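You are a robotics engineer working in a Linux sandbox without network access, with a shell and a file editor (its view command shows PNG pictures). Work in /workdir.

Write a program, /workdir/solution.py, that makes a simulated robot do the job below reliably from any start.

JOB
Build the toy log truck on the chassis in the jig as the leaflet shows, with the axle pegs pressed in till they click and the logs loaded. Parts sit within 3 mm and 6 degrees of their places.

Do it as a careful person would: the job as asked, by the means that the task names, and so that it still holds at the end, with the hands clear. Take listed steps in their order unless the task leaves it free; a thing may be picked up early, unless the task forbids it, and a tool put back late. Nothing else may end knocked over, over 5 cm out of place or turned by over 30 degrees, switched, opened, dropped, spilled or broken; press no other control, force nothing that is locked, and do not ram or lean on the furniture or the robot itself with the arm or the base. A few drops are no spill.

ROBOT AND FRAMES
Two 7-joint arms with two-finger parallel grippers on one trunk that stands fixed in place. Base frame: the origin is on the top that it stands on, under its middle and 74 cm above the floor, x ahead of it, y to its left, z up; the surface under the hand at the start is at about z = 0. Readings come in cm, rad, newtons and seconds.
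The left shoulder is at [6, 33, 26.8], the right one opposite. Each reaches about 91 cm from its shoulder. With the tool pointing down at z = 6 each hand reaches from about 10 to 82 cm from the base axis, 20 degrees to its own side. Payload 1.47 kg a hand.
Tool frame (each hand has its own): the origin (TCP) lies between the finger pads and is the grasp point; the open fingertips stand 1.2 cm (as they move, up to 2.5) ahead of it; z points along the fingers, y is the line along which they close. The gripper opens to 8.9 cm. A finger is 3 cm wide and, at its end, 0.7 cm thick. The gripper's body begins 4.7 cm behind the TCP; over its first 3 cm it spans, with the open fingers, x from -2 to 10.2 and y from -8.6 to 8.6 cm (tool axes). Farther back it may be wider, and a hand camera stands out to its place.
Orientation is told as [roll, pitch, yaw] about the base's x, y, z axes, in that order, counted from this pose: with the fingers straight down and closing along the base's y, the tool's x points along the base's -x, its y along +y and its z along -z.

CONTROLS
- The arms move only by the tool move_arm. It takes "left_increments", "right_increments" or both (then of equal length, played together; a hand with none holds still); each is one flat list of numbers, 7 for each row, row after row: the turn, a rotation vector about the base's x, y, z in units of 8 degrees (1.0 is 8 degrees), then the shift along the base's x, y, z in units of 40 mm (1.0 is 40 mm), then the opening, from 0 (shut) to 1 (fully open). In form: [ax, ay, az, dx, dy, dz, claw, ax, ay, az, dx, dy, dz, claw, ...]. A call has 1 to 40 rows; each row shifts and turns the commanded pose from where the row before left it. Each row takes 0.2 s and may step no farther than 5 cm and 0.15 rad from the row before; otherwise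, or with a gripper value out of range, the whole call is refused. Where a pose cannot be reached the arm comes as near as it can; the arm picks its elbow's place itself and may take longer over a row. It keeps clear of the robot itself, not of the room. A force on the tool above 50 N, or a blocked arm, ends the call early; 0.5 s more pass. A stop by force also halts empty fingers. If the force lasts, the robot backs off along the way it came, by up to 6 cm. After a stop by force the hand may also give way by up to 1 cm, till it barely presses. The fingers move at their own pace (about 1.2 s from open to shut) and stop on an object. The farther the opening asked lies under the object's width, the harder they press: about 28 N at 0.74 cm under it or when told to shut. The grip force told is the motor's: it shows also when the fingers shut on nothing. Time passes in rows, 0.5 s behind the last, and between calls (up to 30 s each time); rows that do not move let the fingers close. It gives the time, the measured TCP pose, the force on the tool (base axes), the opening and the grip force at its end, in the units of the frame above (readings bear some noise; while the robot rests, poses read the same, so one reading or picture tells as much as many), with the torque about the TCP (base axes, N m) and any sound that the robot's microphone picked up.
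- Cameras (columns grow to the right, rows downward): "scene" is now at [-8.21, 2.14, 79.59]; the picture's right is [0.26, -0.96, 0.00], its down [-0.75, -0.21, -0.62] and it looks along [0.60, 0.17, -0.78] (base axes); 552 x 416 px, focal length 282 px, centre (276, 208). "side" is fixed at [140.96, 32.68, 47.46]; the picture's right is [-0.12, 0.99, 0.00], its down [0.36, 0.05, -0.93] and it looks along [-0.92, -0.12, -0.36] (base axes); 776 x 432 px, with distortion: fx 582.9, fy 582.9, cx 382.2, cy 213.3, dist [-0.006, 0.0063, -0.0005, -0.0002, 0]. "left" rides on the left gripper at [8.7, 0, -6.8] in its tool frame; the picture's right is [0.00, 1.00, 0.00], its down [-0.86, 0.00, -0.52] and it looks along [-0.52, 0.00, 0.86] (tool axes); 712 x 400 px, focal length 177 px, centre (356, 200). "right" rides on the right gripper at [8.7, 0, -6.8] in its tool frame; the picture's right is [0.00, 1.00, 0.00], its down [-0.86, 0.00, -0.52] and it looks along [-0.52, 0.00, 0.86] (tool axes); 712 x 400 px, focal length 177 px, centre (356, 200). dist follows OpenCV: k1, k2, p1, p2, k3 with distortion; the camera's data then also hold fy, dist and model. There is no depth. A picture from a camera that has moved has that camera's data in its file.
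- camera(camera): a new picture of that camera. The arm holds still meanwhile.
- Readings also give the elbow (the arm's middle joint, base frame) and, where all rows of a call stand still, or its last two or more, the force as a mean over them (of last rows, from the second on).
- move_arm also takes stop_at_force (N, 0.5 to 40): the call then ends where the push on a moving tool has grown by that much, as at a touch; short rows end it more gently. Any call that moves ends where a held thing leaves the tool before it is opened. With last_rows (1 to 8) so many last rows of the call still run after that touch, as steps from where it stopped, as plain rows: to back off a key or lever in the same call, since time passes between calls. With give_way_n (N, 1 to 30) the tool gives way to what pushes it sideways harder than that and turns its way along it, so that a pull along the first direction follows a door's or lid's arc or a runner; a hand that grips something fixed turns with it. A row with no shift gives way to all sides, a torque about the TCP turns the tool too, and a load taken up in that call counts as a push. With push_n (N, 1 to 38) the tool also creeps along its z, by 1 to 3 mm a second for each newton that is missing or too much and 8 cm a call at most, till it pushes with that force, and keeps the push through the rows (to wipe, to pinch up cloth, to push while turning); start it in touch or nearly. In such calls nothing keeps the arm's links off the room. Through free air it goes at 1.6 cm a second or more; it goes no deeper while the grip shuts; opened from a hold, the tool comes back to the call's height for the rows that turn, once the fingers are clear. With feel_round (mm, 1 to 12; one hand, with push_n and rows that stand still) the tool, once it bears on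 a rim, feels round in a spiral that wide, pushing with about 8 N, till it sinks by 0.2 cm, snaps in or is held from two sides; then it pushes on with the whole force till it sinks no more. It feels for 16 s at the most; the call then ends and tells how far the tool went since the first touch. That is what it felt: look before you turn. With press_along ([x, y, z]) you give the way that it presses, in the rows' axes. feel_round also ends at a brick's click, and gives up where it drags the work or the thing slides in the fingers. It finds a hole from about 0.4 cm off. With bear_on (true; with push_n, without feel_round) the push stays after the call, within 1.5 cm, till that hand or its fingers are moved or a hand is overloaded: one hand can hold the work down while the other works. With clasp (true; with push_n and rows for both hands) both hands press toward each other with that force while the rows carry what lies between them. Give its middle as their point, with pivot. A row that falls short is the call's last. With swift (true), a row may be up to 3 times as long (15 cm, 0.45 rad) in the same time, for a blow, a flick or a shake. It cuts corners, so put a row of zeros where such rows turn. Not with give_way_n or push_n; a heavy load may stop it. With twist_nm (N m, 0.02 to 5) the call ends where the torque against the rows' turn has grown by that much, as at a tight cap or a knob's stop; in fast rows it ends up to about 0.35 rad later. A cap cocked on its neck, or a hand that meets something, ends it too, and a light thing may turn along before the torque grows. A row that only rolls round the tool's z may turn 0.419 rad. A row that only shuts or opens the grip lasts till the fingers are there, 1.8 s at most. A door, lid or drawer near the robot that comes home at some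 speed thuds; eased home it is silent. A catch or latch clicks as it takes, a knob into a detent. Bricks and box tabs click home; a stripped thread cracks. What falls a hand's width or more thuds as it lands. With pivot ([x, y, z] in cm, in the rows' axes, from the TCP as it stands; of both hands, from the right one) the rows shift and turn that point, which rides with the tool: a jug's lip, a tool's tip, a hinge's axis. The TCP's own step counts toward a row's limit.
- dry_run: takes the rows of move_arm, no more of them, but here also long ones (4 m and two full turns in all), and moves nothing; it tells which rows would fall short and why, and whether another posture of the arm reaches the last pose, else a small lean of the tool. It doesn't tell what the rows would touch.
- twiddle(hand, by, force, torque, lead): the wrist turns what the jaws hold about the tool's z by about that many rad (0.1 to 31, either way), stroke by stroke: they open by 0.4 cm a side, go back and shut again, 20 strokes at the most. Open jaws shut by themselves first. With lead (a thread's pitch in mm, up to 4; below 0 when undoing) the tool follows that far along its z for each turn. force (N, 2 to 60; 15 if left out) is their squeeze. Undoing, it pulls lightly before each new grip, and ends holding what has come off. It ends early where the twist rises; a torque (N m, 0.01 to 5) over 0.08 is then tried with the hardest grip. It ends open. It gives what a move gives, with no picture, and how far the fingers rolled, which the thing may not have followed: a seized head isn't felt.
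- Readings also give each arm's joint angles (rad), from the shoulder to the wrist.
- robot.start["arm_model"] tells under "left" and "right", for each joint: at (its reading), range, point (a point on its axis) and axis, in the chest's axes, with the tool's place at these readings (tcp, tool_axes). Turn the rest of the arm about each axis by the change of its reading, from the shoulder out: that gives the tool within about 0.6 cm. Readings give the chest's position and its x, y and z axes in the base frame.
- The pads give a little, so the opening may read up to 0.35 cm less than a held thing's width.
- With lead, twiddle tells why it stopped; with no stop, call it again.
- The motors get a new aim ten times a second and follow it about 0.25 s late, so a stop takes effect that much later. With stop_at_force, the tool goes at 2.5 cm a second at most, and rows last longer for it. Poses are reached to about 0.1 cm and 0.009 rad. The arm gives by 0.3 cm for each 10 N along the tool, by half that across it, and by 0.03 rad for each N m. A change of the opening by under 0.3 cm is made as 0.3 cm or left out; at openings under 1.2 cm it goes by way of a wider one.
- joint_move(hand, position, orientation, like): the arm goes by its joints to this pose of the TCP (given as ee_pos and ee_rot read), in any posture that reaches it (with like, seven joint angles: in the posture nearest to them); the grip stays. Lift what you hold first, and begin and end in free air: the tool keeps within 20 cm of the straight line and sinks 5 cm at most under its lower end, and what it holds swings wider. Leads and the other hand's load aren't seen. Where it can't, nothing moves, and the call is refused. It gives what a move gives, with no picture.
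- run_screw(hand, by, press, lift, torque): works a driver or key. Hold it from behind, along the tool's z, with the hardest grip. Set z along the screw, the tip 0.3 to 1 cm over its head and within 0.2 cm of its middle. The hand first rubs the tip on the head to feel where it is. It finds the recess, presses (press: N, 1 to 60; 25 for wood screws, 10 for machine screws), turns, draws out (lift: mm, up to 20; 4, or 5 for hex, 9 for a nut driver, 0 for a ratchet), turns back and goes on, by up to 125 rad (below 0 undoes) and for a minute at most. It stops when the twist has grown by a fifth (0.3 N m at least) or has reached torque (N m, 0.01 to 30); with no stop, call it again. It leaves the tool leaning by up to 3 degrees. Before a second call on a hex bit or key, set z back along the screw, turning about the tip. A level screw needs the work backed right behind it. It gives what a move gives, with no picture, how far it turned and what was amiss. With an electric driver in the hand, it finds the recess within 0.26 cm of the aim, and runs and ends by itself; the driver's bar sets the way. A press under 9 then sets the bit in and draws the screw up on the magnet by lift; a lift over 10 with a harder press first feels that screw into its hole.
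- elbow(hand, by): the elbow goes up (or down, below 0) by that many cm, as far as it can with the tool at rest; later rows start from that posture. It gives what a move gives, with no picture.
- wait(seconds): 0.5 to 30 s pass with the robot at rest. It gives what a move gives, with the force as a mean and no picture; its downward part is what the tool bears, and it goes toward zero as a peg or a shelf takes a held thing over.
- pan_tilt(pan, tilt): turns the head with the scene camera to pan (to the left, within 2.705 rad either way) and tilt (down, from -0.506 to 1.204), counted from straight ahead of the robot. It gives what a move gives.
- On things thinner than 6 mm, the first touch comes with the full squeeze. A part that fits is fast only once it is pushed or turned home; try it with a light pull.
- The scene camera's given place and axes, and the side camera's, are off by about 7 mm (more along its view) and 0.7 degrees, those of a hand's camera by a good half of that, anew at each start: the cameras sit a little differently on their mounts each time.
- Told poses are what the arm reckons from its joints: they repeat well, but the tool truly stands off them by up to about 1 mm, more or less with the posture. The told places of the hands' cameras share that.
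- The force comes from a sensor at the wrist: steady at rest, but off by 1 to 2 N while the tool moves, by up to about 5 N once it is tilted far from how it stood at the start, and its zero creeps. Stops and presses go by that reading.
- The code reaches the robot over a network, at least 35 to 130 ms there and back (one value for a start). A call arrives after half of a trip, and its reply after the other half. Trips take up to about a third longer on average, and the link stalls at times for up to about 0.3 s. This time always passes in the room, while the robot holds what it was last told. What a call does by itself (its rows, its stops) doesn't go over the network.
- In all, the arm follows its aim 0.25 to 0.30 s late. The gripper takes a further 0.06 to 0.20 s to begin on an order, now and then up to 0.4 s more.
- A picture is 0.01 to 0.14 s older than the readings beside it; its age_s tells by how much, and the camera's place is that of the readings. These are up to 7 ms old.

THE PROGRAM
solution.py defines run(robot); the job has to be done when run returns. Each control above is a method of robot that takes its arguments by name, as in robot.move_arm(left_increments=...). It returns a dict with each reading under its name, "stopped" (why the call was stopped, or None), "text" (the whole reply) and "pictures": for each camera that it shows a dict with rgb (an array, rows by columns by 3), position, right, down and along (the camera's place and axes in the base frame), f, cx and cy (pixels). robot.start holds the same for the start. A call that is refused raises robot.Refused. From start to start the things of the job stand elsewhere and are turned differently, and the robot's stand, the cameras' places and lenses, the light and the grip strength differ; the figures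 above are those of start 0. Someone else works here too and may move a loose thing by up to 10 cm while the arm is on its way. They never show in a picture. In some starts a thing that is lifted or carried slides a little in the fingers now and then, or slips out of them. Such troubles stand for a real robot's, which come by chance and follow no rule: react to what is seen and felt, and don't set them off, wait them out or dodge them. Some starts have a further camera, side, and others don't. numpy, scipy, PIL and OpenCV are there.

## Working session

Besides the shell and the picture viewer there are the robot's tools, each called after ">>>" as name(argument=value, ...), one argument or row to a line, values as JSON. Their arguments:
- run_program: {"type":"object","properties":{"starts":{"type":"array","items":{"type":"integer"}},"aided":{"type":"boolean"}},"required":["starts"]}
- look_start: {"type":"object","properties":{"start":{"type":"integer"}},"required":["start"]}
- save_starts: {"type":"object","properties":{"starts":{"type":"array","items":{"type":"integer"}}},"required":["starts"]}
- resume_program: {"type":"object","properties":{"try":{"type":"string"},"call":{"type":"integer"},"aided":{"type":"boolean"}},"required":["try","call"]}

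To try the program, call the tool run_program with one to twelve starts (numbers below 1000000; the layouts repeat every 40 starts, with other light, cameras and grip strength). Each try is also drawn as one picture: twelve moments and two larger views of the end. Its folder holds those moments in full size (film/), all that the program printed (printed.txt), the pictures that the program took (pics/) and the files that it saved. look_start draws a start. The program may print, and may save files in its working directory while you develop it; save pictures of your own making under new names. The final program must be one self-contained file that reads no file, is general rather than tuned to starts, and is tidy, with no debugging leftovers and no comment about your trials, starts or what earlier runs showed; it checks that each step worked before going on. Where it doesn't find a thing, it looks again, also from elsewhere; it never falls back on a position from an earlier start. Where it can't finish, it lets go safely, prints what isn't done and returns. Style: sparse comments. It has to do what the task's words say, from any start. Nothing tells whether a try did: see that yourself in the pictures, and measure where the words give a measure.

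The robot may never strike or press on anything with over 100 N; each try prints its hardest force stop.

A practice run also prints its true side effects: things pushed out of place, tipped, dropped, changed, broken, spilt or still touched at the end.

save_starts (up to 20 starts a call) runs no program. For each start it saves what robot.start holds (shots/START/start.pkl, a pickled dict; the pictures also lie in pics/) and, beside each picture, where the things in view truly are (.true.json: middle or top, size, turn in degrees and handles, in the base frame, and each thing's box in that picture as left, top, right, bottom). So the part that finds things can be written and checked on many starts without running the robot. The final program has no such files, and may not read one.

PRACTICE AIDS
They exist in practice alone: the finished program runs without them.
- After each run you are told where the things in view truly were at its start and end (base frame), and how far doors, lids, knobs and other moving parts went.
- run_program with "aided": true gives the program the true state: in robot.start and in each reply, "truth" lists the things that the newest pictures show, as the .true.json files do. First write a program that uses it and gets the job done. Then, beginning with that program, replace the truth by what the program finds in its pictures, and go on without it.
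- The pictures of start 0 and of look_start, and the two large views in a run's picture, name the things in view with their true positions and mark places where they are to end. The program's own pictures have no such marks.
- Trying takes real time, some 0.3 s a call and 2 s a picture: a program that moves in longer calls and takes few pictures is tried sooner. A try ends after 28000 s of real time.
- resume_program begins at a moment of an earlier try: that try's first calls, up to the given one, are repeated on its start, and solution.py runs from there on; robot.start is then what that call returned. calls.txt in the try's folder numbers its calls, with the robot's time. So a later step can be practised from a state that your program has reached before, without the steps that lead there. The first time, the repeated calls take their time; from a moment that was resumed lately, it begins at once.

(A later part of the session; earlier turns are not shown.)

>>> run_program(
  starts=[248,249,250,251,252,253,254,255,256,257,258,259],
)

```text
start 248: the program ran to its end; ended at 571 s after 426 calls; force stops 0; side effects: none; picture: runs/045_start248/film.png
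truly, at the start (base frame, cm): log truck cab middle [63.0, -7.6, 4.3], turned 74.0 degrees; walnut truck wheel middle [66.8, 8.8, 3.9], turned 45.0 degrees; walnut truck wheel middle [41.3, 34.2, 3.9], turned 45.0 degrees; walnut truck wheel middle [61.1, 3.1, 3.9], turned 45.0 degrees; walnut truck wheel middle [35.7, 28.6, 3.9], turned 45.0 degrees; red stake middle [72.1, 3.5, 4.3], turned 135.0 degrees; red stake middle [68.2, -0.4, 4.3], turned 135.0 degrees; red stake middle [76.0, -0.4, 4.3], turned 135.0 degrees; red stake middle [72.1, -4.3, 4.3], turned 135.0 degrees; oak toy log middle [31.2, 34.6, 2.5], turned 135.0 degrees; oak toy log middle [27.3, 38.5, 2.5], turned 135.0 degrees; oak toy log middle [39.3, 47.0, 2.5], turned 135.0 degrees; headed axle peg middle [74.9, 17.0, 3.2], turned -136.0 degrees; headed axle peg middle [49.6, 42.3, 3.2], turned -135.0 degrees; headed axle peg middle [71.3, 13.5, 3.2], turned -136.0 degrees; headed axle peg middle [46.1, 38.8, 3.2], turned -135.0 degrees
truly, at the end (base frame, cm): log truck cab middle [58.4, 25.9, 8.1], turned 135.0 degrees; walnut truck wheel middle [62.0, 23.0, 3.9], turned -135.0 degrees; walnut truck wheel middle [55.5, 29.4, 3.9], turned -135.0 degrees; walnut truck wheel middle [52.9, 13.9, 3.9], turned 45.0 degrees; walnut truck wheel middle [46.5, 20.4, 3.9], turned 45.0 degrees; red stake middle [51.2, 23.0, 6.8], turned 165.0 degrees; red stake middle [45.6, 17.4, 6.8], turned 165.0 degrees; red stake middle [55.6, 18.7, 6.8], turned -165.0 degrees; red stake middle [50.0, 13.0, 6.8], turned 150.0 degrees; oak toy log middle [51.5, 17.2, 6.3], turned 135.0 degrees; oak toy log middle [49.7, 19.0, 6.3], turned 135.0 degrees; oak toy log middle [50.5, 18.0, 8.1], turned 135.0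 degrees; headed axle peg middle [61.7, 23.3, 3.9], turned -135.0 degrees; headed axle peg middle [55.8, 29.1, 3.9], turned -134.0 degrees; headed axle peg middle [52.7, 14.3, 3.9], turned -135.0 degrees; headed axle peg middle [46.8, 20.1, 3.9], turned -135.0 degrees
The truck is built.

start 249: the program ran to its end; ended at 580 s after 404 calls; force stops 0; side effects: none; picture: runs/045_start249/film.png
truly, at the start (base frame, cm): log truck cab middle [85.5, 6.0, 4.3], turned 73.0 degrees; walnut truck wheel middle [66.8, 8.8, 3.9], turned 45.0 degrees; walnut truck wheel middle [41.3, 34.2, 3.9], turned 45.0 degrees; walnut truck wheel middle [61.1, 3.1, 3.9], turned 45.0 degrees; walnut truck wheel middle [35.7, 28.6, 3.9], turned 45.0 degrees; red stake middle [72.1, 3.5, 4.3], turned 135.0 degrees; red stake middle [68.2, -0.4, 4.3], turned 135.0 degrees; red stake middle [76.0, -0.4, 4.3], turned 135.0 degrees; red stake middle [72.1, -4.2, 4.3], turned 135.0 degrees; oak toy log middle [31.2, 34.6, 2.5], turned 135.0 degrees; oak toy log middle [27.3, 38.5, 2.5], turned 135.0 degrees; oak toy log middle [39.3, 47.0, 2.5], turned 135.0 degrees; headed axle peg middle [74.9, 17.1, 3.2], turned -136.0 degrees; headed axle peg middle [49.6, 42.3, 3.2], turned -135.0 degrees; headed axle peg middle [71.3, 13.5, 3.2], turned -136.0 degrees; headed axle peg middle [46.1, 38.8, 3.2], turned -135.0 degrees
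truly, at the end (base frame, cm): log truck cab middle [58.4, 25.9, 8.1], turned 135.0 degrees; walnut truck wheel middle [62.0, 23.0, 3.9], turned -135.0 degrees; walnut truck wheel middle [55.5, 29.4, 3.9], turned -135.0 degrees; walnut truck wheel middle [52.9, 14.0, 3.9], turned 45.0 degrees; walnut truck wheel middle [46.5, 20.4, 3.9], turned 45.0 degrees; red stake middle [51.2, 23.0, 6.8], turned 165.0 degrees; red stake middle [45.5, 17.3, 6.8], turned 165.0 degrees; red stake middle [55.5, 18.7, 6.8], turned -165.0 degrees; red stake middle [49.8, 13.1, 6.8], turned 150.0 degrees; oak toy log middle [51.5, 17.1, 6.3], turned 134.0 degrees; oak toy log middle [49.6, 19.0, 6.3], turned 135.0 degrees; oak toy log middle [50.6, 18.1, 8.0], turned 135.0 degrees; headed axle peg middle [61.7, 23.3, 3.9], turned -135.0 degrees; headed axle peg middle [55.8, 29.1, 3.9], turned -135.0 degrees; headed axle peg middle [52.6, 14.3, 3.9], turned -135.0 degrees; headed axle peg middle [46.8, 20.1, 3.9], turned -135.0 degrees
The truck is built.

start 250: the program ran to its end; ended at 691 s after 446 calls; force stops 0; side effects: none; picture: runs/045_start250/film.png
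truly, at the start (base frame, cm): log truck cab middle [76.2, -7.1, 4.3], turned -156.0 degrees; walnut truck wheel middle [63.4, -8.8, 3.9], turned -135.0 degrees; walnut truck wheel middle [37.9, 16.7, 3.9], turned -135.0 degrees; walnut truck wheel middle [57.7, -14.5, 3.9], turned -135.0 degrees; walnut truck wheel middle [32.2, 11.0, 3.9], turned -135.0 degrees; red stake middle [68.6, -14.1, 4.3], turned 135.0 degrees; red stake middle [64.7, -18.0, 4.3], turned 135.0 degrees; red stake middle [72.5, -18.0, 4.3], turned 135.0 degrees; red stake middle [68.6, -21.9, 4.3], turned 135.0 degrees; oak toy log middle [27.7, 16.9, 2.5], turned 135.0 degrees; oak toy log middle [23.8, 20.8, 2.5], turned 135.0 degrees; oak toy log middle [35.8, 29.3, 2.5], turned 135.0 degrees; headed axle peg middle [71.3, -0.6, 3.2], turned -135.0 degrees; headed axle peg middle [46.1, 24.6, 3.2], turned 45.0 degrees; headed axle peg middle [67.8, -4.2, 3.2], turned -135.0 degrees; headed axle peg middle [42.5, 21.1, 3.2], turned 45.0 degrees
truly, at the end (base frame, cm): log truck cab middle [54.9, 8.2, 8.1], turned 135.0 degrees; walnut truck wheel middle [58.5, 5.3, 3.9], turned 45.0 degrees; walnut truck wheel middle [52.0, 11.8, 3.9], turned -135.0 degrees; walnut truck wheel middle [49.4, -3.7, 3.9], turned 45.0 degrees; walnut truck wheel middle [42.9, 2.8, 3.9], turned 44.0 degrees; red stake middle [47.7, 5.3, 6.8], turned -180.0 degrees; red stake middle [42.0, -0.4, 6.8], turned 90.0 degrees; red stake middle [52.0, 0.9, 6.8], turned -180.0 degrees; red stake middle [46.4, -4.7, 6.8], turned 90.0 degrees; oak toy log middle [48.1, -0.7, 6.3], turned 135.0 degrees; oak toy log middle [46.1, 1.4, 6.3], turned 135.0 degrees; oak toy log middle [47.1, 0.4, 8.0], turned 135.0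 degrees; headed axle peg middle [58.2, 5.6, 3.9], turned 45.0 degrees; headed axle peg middle [52.3, 11.4, 3.9], turned 46.0 degrees; headed axle peg middle [49.1, -3.5, 3.9], turned -134.0 degrees; headed axle peg middle [43.2, 2.4, 3.9], turned 45.0 degrees
The truck is built.

start 251: the program ran to its end; ended at 560 s after 431 calls; force stops 0; side effects: none; picture: runs/045_start251/film.png
truly, at the start (base frame, cm): log truck cab middle [56.6, 11.7, 4.3], turned 145.0 degrees; walnut truck wheel middle [66.8, 8.8, 3.9], turned 45.0 degrees; walnut truck wheel middle [41.3, 34.2, 3.9], turned 45.0 degrees; walnut truck wheel middle [61.1, 3.1, 3.9], turned 45.0 degrees; walnut truck wheel middle [35.7, 28.6, 3.9], turned 45.0 degrees; red stake middle [72.1, 3.5, 4.3], turned 135.0 degrees; red stake middle [68.2, -0.4, 4.3], turned 135.0 degrees; red stake middle [76.0, -0.4, 4.3], turned 135.0 degrees; red stake middle [72.1, -4.3, 4.3], turned 135.0 degrees; oak toy log middle [31.2, 34.6, 2.5], turned 135.0 degrees; oak toy log middle [27.3, 38.5, 2.5], turned 135.0 degrees; oak toy log middle [39.3, 47.0, 2.5], turned 135.0 degrees; headed axle peg middle [74.9, 17.0, 3.2], turned -136.0 degrees; headed axle peg middle [49.6, 42.3, 3.2], turned -135.0 degrees; headed axle peg middle [71.3, 13.5, 3.2], turned -136.0 degrees; headed axle peg middle [46.1, 38.8, 3.2], turned -135.0 degrees
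truly, at the end (base frame, cm): log truck cab middle [58.5, 25.9, 8.1], turned 135.0 degrees; walnut truck wheel middle [62.0, 23.0, 3.9], turned -135.0 degrees; walnut truck wheel middle [55.6, 29.4, 3.9], turned -135.0 degrees; walnut truck wheel middle [52.9, 14.0, 3.9], turned 42.0 degrees; walnut truck wheel middle [46.5, 20.4, 3.9], turned 45.0 degrees; red stake middle [51.2, 23.1, 6.8], turned 165.0 degrees; red stake middle [45.5, 17.4, 6.8], turned 165.0 degrees; red stake middle [55.6, 18.7, 6.8], turned -165.0 degrees; red stake middle [49.9, 13.1, 6.8], turned 150.0 degrees; oak toy log middle [51.5, 17.1, 6.3], turned 135.0 degrees; oak toy log middle [49.6, 19.1, 6.3], turned 135.0 degrees; oak toy log middle [50.5, 18.0, 8.0], turned 135.0 degrees; headed axle peg middle [61.7, 23.3, 3.9], turned -136.0 degrees; headed axle peg middle [55.9, 29.2, 3.9], turned -135.0 degrees; headed axle peg middle [52.6, 14.3, 3.9], turned -136.0 degrees; headed axle peg middle [46.8, 20.1, 3.9], turned -135.0 degrees
The truck is built.

start 252: the program ran to its end; ended at 535 s after 411 calls; force stops 0; side effects: none; picture: runs/045_start252/film.png
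truly, at the start (base frame, cm): log truck cab middle [66.0, -0.5, 4.3], turned -162.0 degrees; walnut truck wheel middle [66.8, 15.9, 3.9], turned 45.0 degrees; walnut truck wheel middle [41.3, 41.3, 3.9], turned 45.0 degrees; walnut truck wheel middle [61.1, 10.2, 3.9], turned 45.0 degrees; walnut truck wheel middle [35.7, 35.7, 3.9], turned 45.0 degrees; red stake middle [72.1, 10.6, 4.3], turned 135.0 degrees; red stake middle [68.2, 6.7, 4.3], turned 135.0 degrees; red stake middle [76.0, 6.7, 4.3], turned 135.0 degrees; red stake middle [72.1, 2.8, 4.3], turned 135.0 degrees; oak toy log middle [31.2, 41.7, 2.5], turned 135.0 degrees; oak toy log middle [27.3, 45.6, 2.5], turned 135.0 degrees; oak toy log middle [39.3, 54.0, 2.5], turned 135.0 degrees; headed axle peg middle [74.9, 24.1, 3.2], turned -136.0 degrees; headed axle peg middle [49.6, 49.4, 3.2], turned -135.0 degrees; headed axle peg middle [71.3, 20.6, 3.2], turned -136.0 degrees; headed axle peg middle [46.1, 45.9, 3.2], turned -135.0 degrees
truly, at the end (base frame, cm): log truck cab middle [58.4, 33.0, 8.1], turned 135.0 degrees; walnut truck wheel middle [62.0, 30.1, 3.9], turned -135.0 degrees; walnut truck wheel middle [55.5, 36.5, 3.9], turned -135.0 degrees; walnut truck wheel middle [52.9, 21.0, 3.9], turned 45.0 degrees; walnut truck wheel middle [46.5, 27.4, 3.9], turned 46.0 degrees; red stake middle [51.2, 30.1, 6.8], turned 165.0 degrees; red stake middle [45.6, 24.4, 6.8], turned 150.0 degrees; red stake middle [55.6, 25.8, 6.8], turned 151.0 degrees; red stake middle [49.9, 20.1, 6.8], turned 165.0 degrees; oak toy log middle [51.4, 24.1, 6.3], turned 135.0 degrees; oak toy log middle [49.6, 26.1, 6.3], turned 135.0 degrees; oak toy log middle [50.6, 25.2, 8.0], turned 135.0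 degrees; headed axle peg middle [61.7, 30.4, 3.9], turned -135.0 degrees; headed axle peg middle [55.8, 36.2, 3.9], turned -135.0 degrees; headed axle peg middle [52.7, 21.3, 3.9], turned -134.0 degrees; headed axle peg middle [46.8, 27.1, 3.9], turned -135.0 degrees
The truck is built.

start 253: the program ran to its end; ended at 585 s after 447 calls; force stops 0; side effects: none; picture: runs/045_start253/film.png
truly, at the start (base frame, cm): log truck cab middle [53.3, 12.7, 4.3], turned -6.0 degrees; walnut truck wheel middle [66.8, 15.9, 3.9], turned 45.0 degrees; walnut truck wheel middle [41.3, 41.3, 3.9], turned 45.0 degrees; walnut truck wheel middle [61.1, 10.2, 3.9], turned 45.0 degrees; walnut truck wheel middle [35.7, 35.7, 3.9], turned 45.0 degrees; red stake middle [72.1, 10.6, 4.3], turned 135.0 degrees; red stake middle [68.2, 6.7, 4.3], turned 135.0 degrees; red stake middle [76.0, 6.7, 4.3], turned 135.0 degrees; red stake middle [72.1, 2.8, 4.3], turned 135.0 degrees; oak toy log middle [31.2, 41.7, 2.5], turned 135.0 degrees; oak toy log middle [27.3, 45.6, 2.5], turned 135.0 degrees; oak toy log middle [39.3, 54.0, 2.5], turned 135.0 degrees; headed axle peg middle [74.9, 24.1, 3.2], turned -136.0 degrees; headed axle peg middle [49.6, 49.4, 3.2], turned -135.0 degrees; headed axle peg middle [71.3, 20.6, 3.2], turned -136.0 degrees; headed axle peg middle [46.1, 45.9, 3.2], turned -135.0 degrees
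truly, at the end (base frame, cm): log truck cab middle [58.4, 33.0, 8.1], turned 135.0 degrees; walnut truck wheel middle [62.0, 30.1, 3.9], turned -134.0 degrees; walnut truck wheel middle [55.6, 36.5, 3.9], turned -135.0 degrees; walnut truck wheel middle [53.0, 21.0, 3.9], turned 45.0 degrees; walnut truck wheel middle [46.5, 27.5, 3.9], turned 45.0 degrees; red stake middle [51.2, 30.1, 6.8], turned 165.0 degrees; red stake middle [45.6, 24.5, 6.8], turned 150.0 degrees; red stake middle [55.6, 25.8, 6.8], turned 150.0 degrees; red stake middle [49.9, 20.2, 6.8], turned 165.0 degrees; oak toy log middle [51.5, 24.2, 6.3], turned 135.0 degrees; oak toy log middle [49.6, 26.1, 6.3], turned 135.0 degrees; oak toy log middle [50.5, 25.1, 8.0], turned 135.0 degrees; headed axle peg middle [61.7, 30.4, 3.9], turned -135.0 degrees; headed axle peg middle [55.9, 36.2, 3.9], turned -135.0 degrees; headed axle peg middle [52.7, 21.3, 3.9], turned -135.0 degrees; headed axle peg middle [46.8, 27.2, 3.9], turned -135.0 degrees
The truck is built.

start 254: the program ran to its end; ended at 771 s after 560 calls; force stops 0; side effects: none; picture: runs/045_start254/film.png
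truly, at the start (base frame, cm): log truck cab middle [51.9, -3.9, 4.3], turned 156.0 degrees; walnut truck wheel middle [59.7, -5.4, 3.9], turned 45.0 degrees; walnut truck wheel middle [34.3, 20.1, 3.9], turned 45.0 degrees; walnut truck wheel middle [54.0, -11.0, 3.9], turned 45.0 degrees; walnut truck wheel middle [28.6, 14.4, 3.9], turned 45.0 degrees; red stake middle [65.1, -10.6, 4.3], turned 135.0 degrees; red stake middle [61.2, -14.5, 4.3], turned 135.0 degrees; red stake middle [68.9, -14.5, 4.3], turned 135.0 degrees; red stake middle [65.0, -18.4, 4.3], turned 135.0 degrees; oak toy log middle [24.1, 20.5, 2.5], turned 135.0 degrees; oak toy log middle [20.2, 24.3, 2.5], turned 135.0 degrees; oak toy log middle [32.2, 32.8, 2.5], turned 135.0 degrees; headed axle peg middle [67.8, 2.9, 3.2], turned -136.0 degrees; headed axle peg middle [42.5, 28.2, 3.2], turned -135.0 degrees; headed axle peg middle [64.2, -0.6, 3.2], turned -136.0 degrees; headed axle peg middle [39.0, 24.6, 3.2], turned -135.0 degrees
truly, at the end (base frame, cm): log truck cab middle [51.3, 11.7, 8.1], turned 135.0 degrees; walnut truck wheel middle [54.9, 8.8, 3.9], turned -135.0 degrees; walnut truck wheel middle [48.5, 15.3, 3.9], turned -135.0 degrees; walnut truck wheel middle [45.9, -0.2, 3.9], turned 45.0 degrees; walnut truck wheel middle [39.5, 6.2, 3.9], turned 47.0 degrees; red stake middle [44.1, 8.8, 6.8], turned 150.0 degrees; red stake middle [38.5, 3.2, 6.8], turned 120.0 degrees; red stake middle [48.4, 4.6, 6.8], turned -180.0 degrees; red stake middle [42.9, -1.1, 6.8], turned 90.0 degrees; oak toy log middle [42.6, 4.8, 6.3], turned 135.0 degrees; oak toy log middle [43.6, 3.9, 8.1], turned 136.0 degrees; oak toy log middle [44.5, 3.0, 6.3], turned 135.0 degrees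; headed axle peg middle [54.6, 9.2, 3.9], turned -134.0 degrees; headed axle peg middle [48.7, 15.0, 3.9], turned -135.0 degrees; headed axle peg middle [45.6, 0.1, 3.9], turned -134.0 degrees; headed axle peg middle [39.7, 5.9, 3.9], turned -135.0 degrees
Setback: the cab did not stay where it was put
Setback: the log slipped out of the fingers
The truck is built.

start 255: the program ran to its end; ended at 636 s after 439 calls; force stops 0; side effects: none; picture: runs/045_start255/film.png
truly, at the start (base frame, cm): log truck cab middle [63.0, -6.6, 4.3], turned 75.0 degrees; walnut truck wheel middle [66.8, 8.8, 3.9], turned 45.0 degrees; walnut truck wheel middle [41.3, 34.2, 3.9], turned 45.0 degrees; walnut truck wheel middle [61.1, 3.1, 3.9], turned 45.0 degrees; walnut truck wheel middle [35.7, 28.6, 3.9], turned 45.0 degrees; red stake middle [72.1, 3.5, 4.3], turned 135.0 degrees; red stake middle [68.2, -0.4, 4.3], turned 135.0 degrees; red stake middle [76.0, -0.4, 4.3], turned 135.0 degrees; red stake middle [72.1, -4.3, 4.3], turned 135.0 degrees; oak toy log middle [31.2, 34.6, 2.5], turned 135.0 degrees; oak toy log middle [27.3, 38.5, 2.5], turned 135.0 degrees; oak toy log middle [39.3, 47.0, 2.5], turned 135.0 degrees; headed axle peg middle [74.9, 17.0, 3.2], turned -136.0 degrees; headed axle peg middle [49.6, 42.3, 3.2], turned -135.0 degrees; headed axle peg middle [71.3, 13.5, 3.2], turned -136.0 degrees; headed axle peg middle [46.1, 38.8, 3.2], turned -135.0 degrees
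truly, at the end (base frame, cm): log truck cab middle [58.4, 25.8, 8.1], turned 135.0 degrees; walnut truck wheel middle [62.0, 23.0, 3.9], turned -135.0 degrees; walnut truck wheel middle [55.6, 29.4, 3.9], turned -136.0 degrees; walnut truck wheel middle [52.9, 14.0, 3.9], turned 45.0 degrees; walnut truck wheel middle [46.5, 20.3, 3.9], turned 46.0 degrees; red stake middle [51.2, 22.9, 6.8], turned 165.0 degrees; red stake middle [45.5, 17.3, 6.8], turned 165.0 degrees; red stake middle [55.5, 18.6, 6.8], turned -165.0 degrees; red stake middle [49.9, 13.0, 6.8], turned 150.0 degrees; oak toy log middle [51.4, 17.1, 6.3], turned 135.0 degrees; oak toy log middle [49.5, 18.9, 6.3], turned -45.0 degrees; oak toy log middle [50.4, 18.0, 8.1], turned 135.0 degrees; headed axle peg middle [61.7, 23.3, 3.9], turned -135.0 degrees; headed axle peg middle [55.9, 29.1, 3.9], turned -135.0 degrees; headed axle peg middle [52.6, 14.2, 3.9], turned -134.0 degrees; headed axle peg middle [46.8, 20.0, 3.9], turned -135.0 degrees
Setback: the log slipped out of the fingers
The truck is built.

start 256: the program ran to its end; ended at 576 s after 414 calls; force stops 0; side effects: none; picture: runs/045_start256/film.png
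truly, at the start (base frame, cm): log truck cab middle [80.5, 4.1, 4.3], turned -49.0 degrees; walnut truck wheel middle [66.8, 8.8, 3.9], turned 45.0 degrees; walnut truck wheel middle [41.3, 34.2, 3.9], turned 45.0 degrees; walnut truck wheel middle [61.1, 3.1, 3.9], turned 45.0 degrees; walnut truck wheel middle [35.7, 28.6, 3.9], turned 45.0 degrees; red stake middle [72.1, 3.5, 4.3], turned 135.0 degrees; red stake middle [68.2, -0.4, 4.3], turned 135.0 degrees; red stake middle [76.0, -0.4, 4.3], turned 135.0 degrees; red stake middle [72.1, -4.3, 4.3], turned 135.0 degrees; oak toy log middle [31.2, 34.6, 2.5], turned 135.0 degrees; oak toy log middle [27.3, 38.5, 2.5], turned 135.0 degrees; oak toy log middle [39.3, 47.0, 2.5], turned 135.0 degrees; headed axle peg middle [74.9, 17.0, 3.2], turned -136.0 degrees; headed axle peg middle [49.6, 42.3, 3.2], turned -135.0 degrees; headed axle peg middle [71.3, 13.5, 3.2], turned -136.0 degrees; headed axle peg middle [46.1, 38.8, 3.2], turned -135.0 degrees
truly, at the end (base frame, cm): log truck cab middle [58.4, 25.9, 8.1], turned 135.0 degrees; walnut truck wheel middle [62.0, 23.0, 3.9], turned -135.0 degrees; walnut truck wheel middle [55.5, 29.4, 3.9], turned -136.0 degrees; walnut truck wheel middle [52.9, 13.9, 3.9], turned 45.0 degrees; walnut truck wheel middle [46.5, 20.4, 3.9], turned 46.0 degrees; red stake middle [51.2, 23.0, 6.8], turned 165.0 degrees; red stake middle [45.5, 17.3, 6.8], turned 165.0 degrees; red stake middle [55.5, 18.6, 6.8], turned -165.0 degrees; red stake middle [49.9, 13.0, 6.8], turned 150.0 degrees; oak toy log middle [51.4, 17.1, 6.3], turned 135.0 degrees; oak toy log middle [49.6, 19.0, 6.3], turned 135.0 degrees; oak toy log middle [50.5, 18.0, 8.1], turned 135.0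 degrees; headed axle peg middle [61.7, 23.3, 3.9], turned -135.0 degrees; headed axle peg middle [55.8, 29.1, 3.9], turned -135.0 degrees; headed axle peg middle [52.6, 14.2, 3.9], turned -135.0 degrees; headed axle peg middle [46.8, 20.0, 3.9], turned -135.0 degrees
The truck is built.

start 257: the program ran to its end; ended at 572 s after 417 calls; force stops 0; side effects: none; picture: runs/045_start257/film.png
truly, at the start (base frame, cm): log truck cab middle [76.4, 8.9, 4.3], turned -44.0 degrees; walnut truck wheel middle [66.8, 8.8, 3.9], turned 45.0 degrees; walnut truck wheel middle [41.3, 34.2, 3.9], turned 45.0 degrees; walnut truck wheel middle [61.1, 3.1, 3.9], turned 45.0 degrees; walnut truck wheel middle [35.7, 28.6, 3.9], turned 45.0 degrees; red stake middle [72.1, 3.5, 4.3], turned 135.0 degrees; red stake middle [68.2, -0.4, 4.3], turned 135.0 degrees; red stake middle [76.0, -0.4, 4.3], turned 135.0 degrees; red stake middle [72.1, -4.3, 4.3], turned 135.0 degrees; oak toy log middle [31.2, 34.6, 2.5], turned 135.0 degrees; oak toy log middle [27.3, 38.5, 2.5], turned 135.0 degrees; oak toy log middle [39.3, 47.0, 2.5], turned 135.0 degrees; headed axle peg middle [74.9, 17.0, 3.2], turned -136.0 degrees; headed axle peg middle [49.6, 42.3, 3.2], turned -135.0 degrees; headed axle peg middle [71.3, 13.5, 3.2], turned -136.0 degrees; headed axle peg middle [46.1, 38.8, 3.2], turned -135.0 degrees
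truly, at the end (base frame, cm): log truck cab middle [58.4, 25.9, 8.1], turned 135.0 degrees; walnut truck wheel middle [62.0, 23.0, 3.9], turned -133.0 degrees; walnut truck wheel middle [55.5, 29.4, 3.9], turned -135.0 degrees; walnut truck wheel middle [52.9, 13.9, 3.9], turned 45.0 degrees; walnut truck wheel middle [46.5, 20.4, 3.9], turned 47.0 degrees; red stake middle [51.2, 22.9, 6.8], turned 165.0 degrees; red stake middle [45.6, 17.3, 6.8], turned 165.0 degrees; red stake middle [55.5, 18.7, 6.8], turned -165.0 degrees; red stake middle [49.9, 13.0, 6.8], turned 120.0 degrees; oak toy log middle [51.5, 17.0, 6.3], turned 135.0 degrees; oak toy log middle [49.8, 18.9, 6.3], turned 135.0 degrees; oak toy log middle [50.6, 18.0, 8.1], turned 135.0 degrees; headed axle peg middle [61.6, 23.3, 3.9], turned -135.0 degrees; headed axle peg middle [55.8, 29.1, 3.9], turned -135.0 degrees; headed axle peg middle [52.6, 14.2, 3.9], turned -134.0 degrees; headed axle peg middle [46.8, 20.0, 3.9], turned -135.0 degrees
The truck is built.

start 258: the program ran to its end; ended at 642 s after 489 calls; force stops 0; side effects: none; picture: runs/045_start258/film.png
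truly, at the start (base frame, cm): log truck cab middle [70.6, 24.8, 4.3], turned -74.0 degrees; walnut truck wheel middle [66.8, 8.8, 3.9], turned 45.0 degrees; walnut truck wheel middle [41.3, 34.2, 3.9], turned 45.0 degrees; walnut truck wheel middle [61.1, 3.1, 3.9], turned 45.0 degrees; walnut truck wheel middle [35.7, 28.6, 3.9], turned 45.0 degrees; red stake middle [72.1, 3.5, 4.3], turned 135.0 degrees; red stake middle [68.2, -0.4, 4.3], turned 135.0 degrees; red stake middle [76.0, -0.4, 4.3], turned 135.0 degrees; red stake middle [72.1, -4.3, 4.3], turned 135.0 degrees; oak toy log middle [31.2, 34.6, 2.5], turned 135.0 degrees; oak toy log middle [27.3, 38.5, 2.5], turned 135.0 degrees; oak toy log middle [39.3, 47.0, 2.5], turned 135.0 degrees; headed axle peg middle [74.9, 17.0, 3.2], turned -136.0 degrees; headed axle peg middle [49.6, 42.3, 3.2], turned -135.0 degrees; headed axle peg middle [71.3, 13.5, 3.2], turned -136.0 degrees; headed axle peg middle [46.1, 38.8, 3.2], turned -135.0 degrees
truly, at the end (base frame, cm): log truck cab middle [58.4, 25.9, 8.1], turned 135.0 degrees; walnut truck wheel middle [62.0, 23.0, 3.9], turned -134.0 degrees; walnut truck wheel middle [55.5, 29.4, 3.9], turned -135.0 degrees; walnut truck wheel middle [52.9, 13.9, 3.9], turned 45.0 degrees; walnut truck wheel middle [46.5, 20.4, 3.9], turned 45.0 degrees; red stake middle [51.2, 23.0, 6.8], turned 165.0 degrees; red stake middle [45.6, 17.3, 6.8], turned 165.0 degrees; red stake middle [55.6, 18.6, 6.8], turned -164.0 degrees; red stake middle [49.9, 13.0, 6.8], turned 150.0 degrees; oak toy log middle [51.5, 17.0, 6.3], turned 134.0 degrees; oak toy log middle [49.7, 18.9, 6.3], turned 136.0 degrees; oak toy log middle [50.6, 18.0, 8.1], turned 135.0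 degrees; headed axle peg middle [61.6, 23.3, 3.9], turned -135.0 degrees; headed axle peg middle [55.8, 29.1, 3.9], turned -135.0 degrees; headed axle peg middle [52.6, 14.2, 3.9], turned -134.0 degrees; headed axle peg middle [46.8, 20.1, 3.9], turned -135.0 degrees
The truck is built.

start 259: the program ran to its end; ended at 598 s after 432 calls; force stops 0; side effects: none; picture: runs/045_start259/film.png
truly, at the start (base frame, cm): log truck cab middle [63.0, -4.5, 4.3], turned 82.0 degrees; walnut truck wheel middle [66.8, 8.8, 3.9], turned 45.0 degrees; walnut truck wheel middle [41.3, 34.2, 3.9], turned 45.0 degrees; walnut truck wheel middle [61.1, 3.1, 3.9], turned 45.0 degrees; walnut truck wheel middle [35.7, 28.6, 3.9], turned 45.0 degrees; red stake middle [72.1, 3.5, 4.3], turned 135.0 degrees; red stake middle [68.2, -0.4, 4.3], turned 135.0 degrees; red stake middle [76.0, -0.4, 4.3], turned 135.0 degrees; red stake middle [72.1, -4.3, 4.3], turned 135.0 degrees; oak toy log middle [31.2, 34.6, 2.5], turned 135.0 degrees; oak toy log middle [27.3, 38.5, 2.5], turned 135.0 degrees; oak toy log middle [39.3, 47.0, 2.5], turned 135.0 degrees; headed axle peg middle [74.9, 17.0, 3.2], turned -136.0 degrees; headed axle peg middle [49.6, 42.3, 3.2], turned -135.0 degrees; headed axle peg middle [71.3, 13.5, 3.2], turned -136.0 degrees; headed axle peg middle [46.1, 38.8, 3.2], turned -135.0 degrees
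truly, at the end (base frame, cm): log truck cab middle [58.4, 25.8, 8.1], turned 135.0 degrees; walnut truck wheel middle [62.0, 23.0, 3.9], turned -135.0 degrees; walnut truck wheel middle [55.5, 29.4, 3.9], turned -135.0 degrees; walnut truck wheel middle [52.9, 13.9, 3.9], turned 45.0 degrees; walnut truck wheel middle [46.5, 20.4, 3.9], turned 46.0 degrees; red stake middle [51.2, 22.9, 6.8], turned 165.0 degrees; red stake middle [45.6, 17.3, 6.8], turned 165.0 degrees; red stake middle [55.5, 18.6, 6.8], turned -165.0 degrees; red stake middle [49.8, 13.0, 6.8], turned 150.0 degrees; oak toy log middle [51.5, 17.0, 6.3], turned 135.0 degrees; oak toy log middle [49.7, 19.0, 6.3], turned 135.0 degrees; oak toy log middle [50.6, 18.0, 8.0], turned 135.0 degrees; headed axle peg middle [61.6, 23.3, 3.9], turned -135.0 degrees; headed axle peg middle [55.8, 29.1, 3.9], turned -135.0 degrees; headed axle peg middle [52.6, 14.2, 3.9], turned -134.0 degrees; headed axle peg middle [46.8, 20.0, 3.9], turned -134.0 degrees
The truck is built.
```

View /workdir/runs/045_start254/film.png

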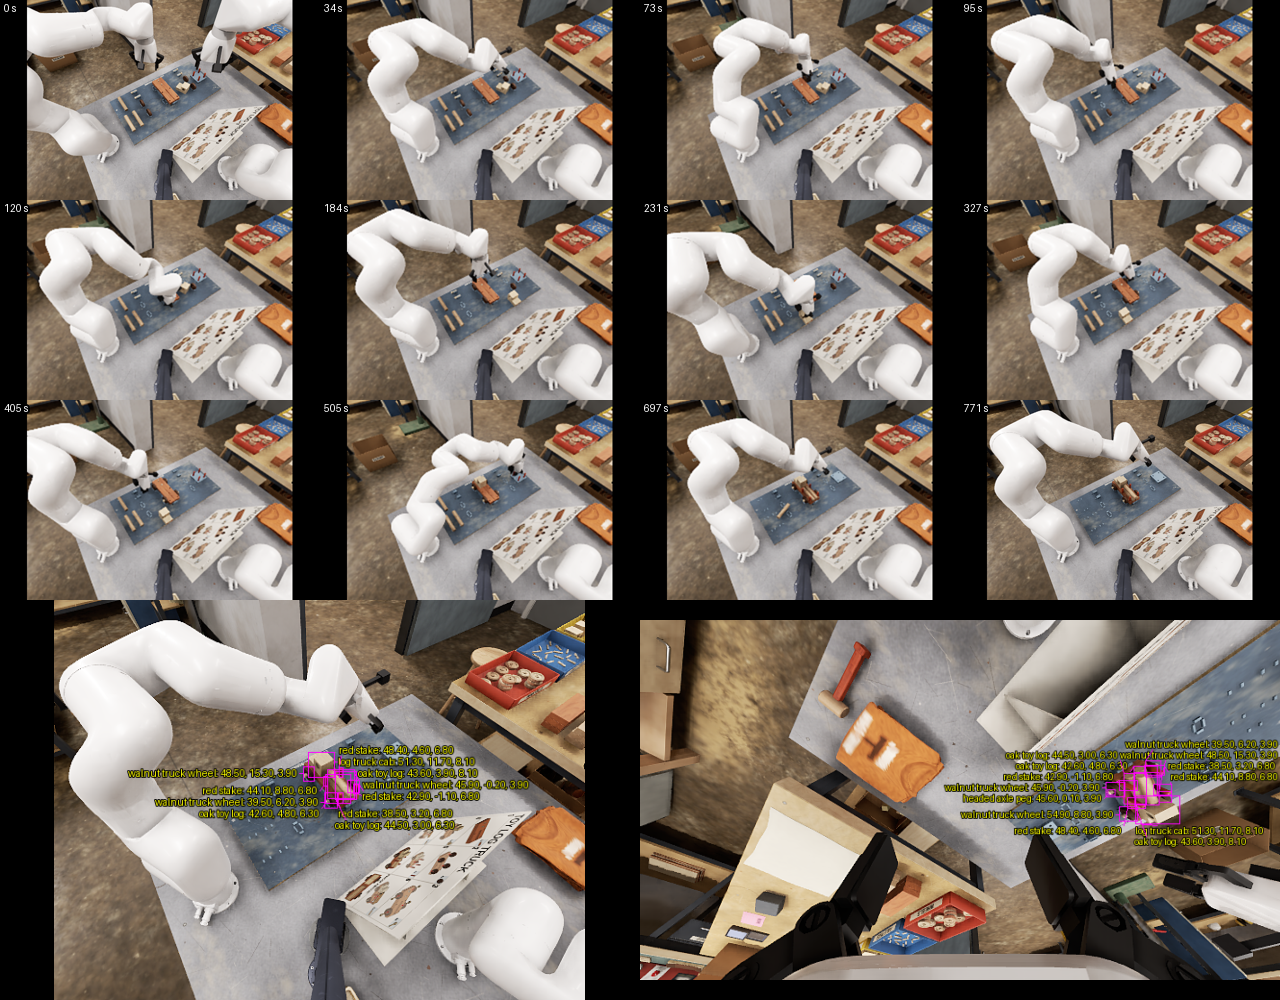

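View /workdir/runs/045_start250/film.png

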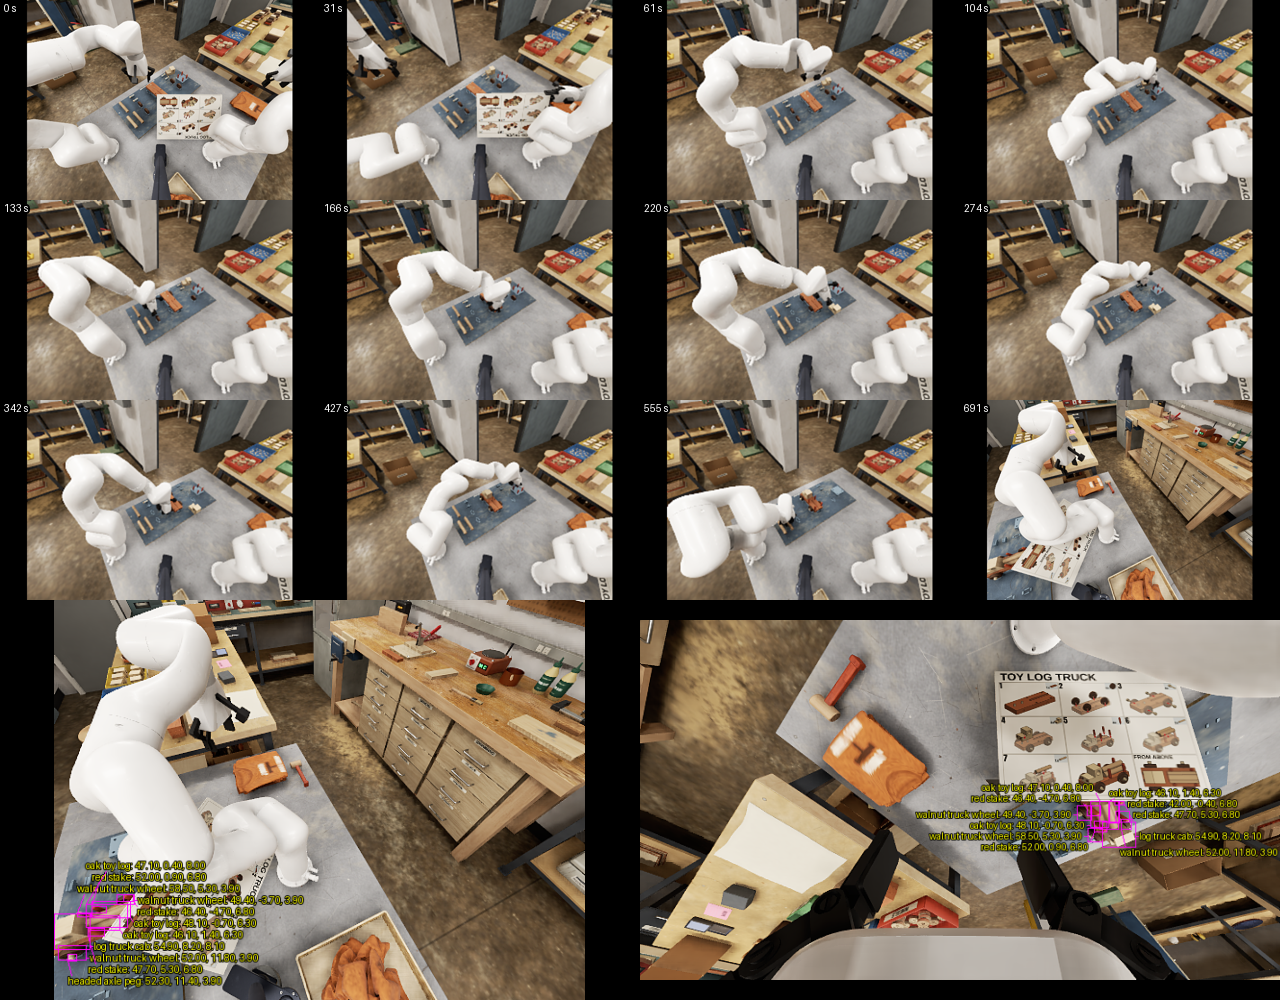

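```bash
cd /workdir
for d in runs/045_*; do echo $d $(grep -c snap $d/calls.txt) $(tail -n 3 $d/printed.txt | tr '\n' '|' | cut -c1-160); done; head -5 runs/045_start248/calls.txt | cut -c1-200
```

```text
runs/045_start248 0 The truck is built.|
runs/045_start249 0 The truck is built.|
runs/045_start250 0 The truck is built.|
runs/045_start251 0 The truck is built.|
runs/045_start252 0 The truck is built.|
runs/045_start253 0 The truck is built.|
runs/045_start254 0 Setback: the cab did not stay where it was put|Setback: the log slipped out of the fingers|The truck is built.|
runs/045_start255 0 Setback: the log slipped out of the fingers|The truck is built.|
runs/045_start256 0 The truck is built.|
runs/045_start257 0 The truck is built.|
runs/045_start258 0 The truck is built.|
runs/045_start259 0 The truck is built.|
1 1.6 s move_arm
2 7.3 s joint_move
3 8.2 s move_arm
4 9.4 s move_arm
5 9.4 s camera
```

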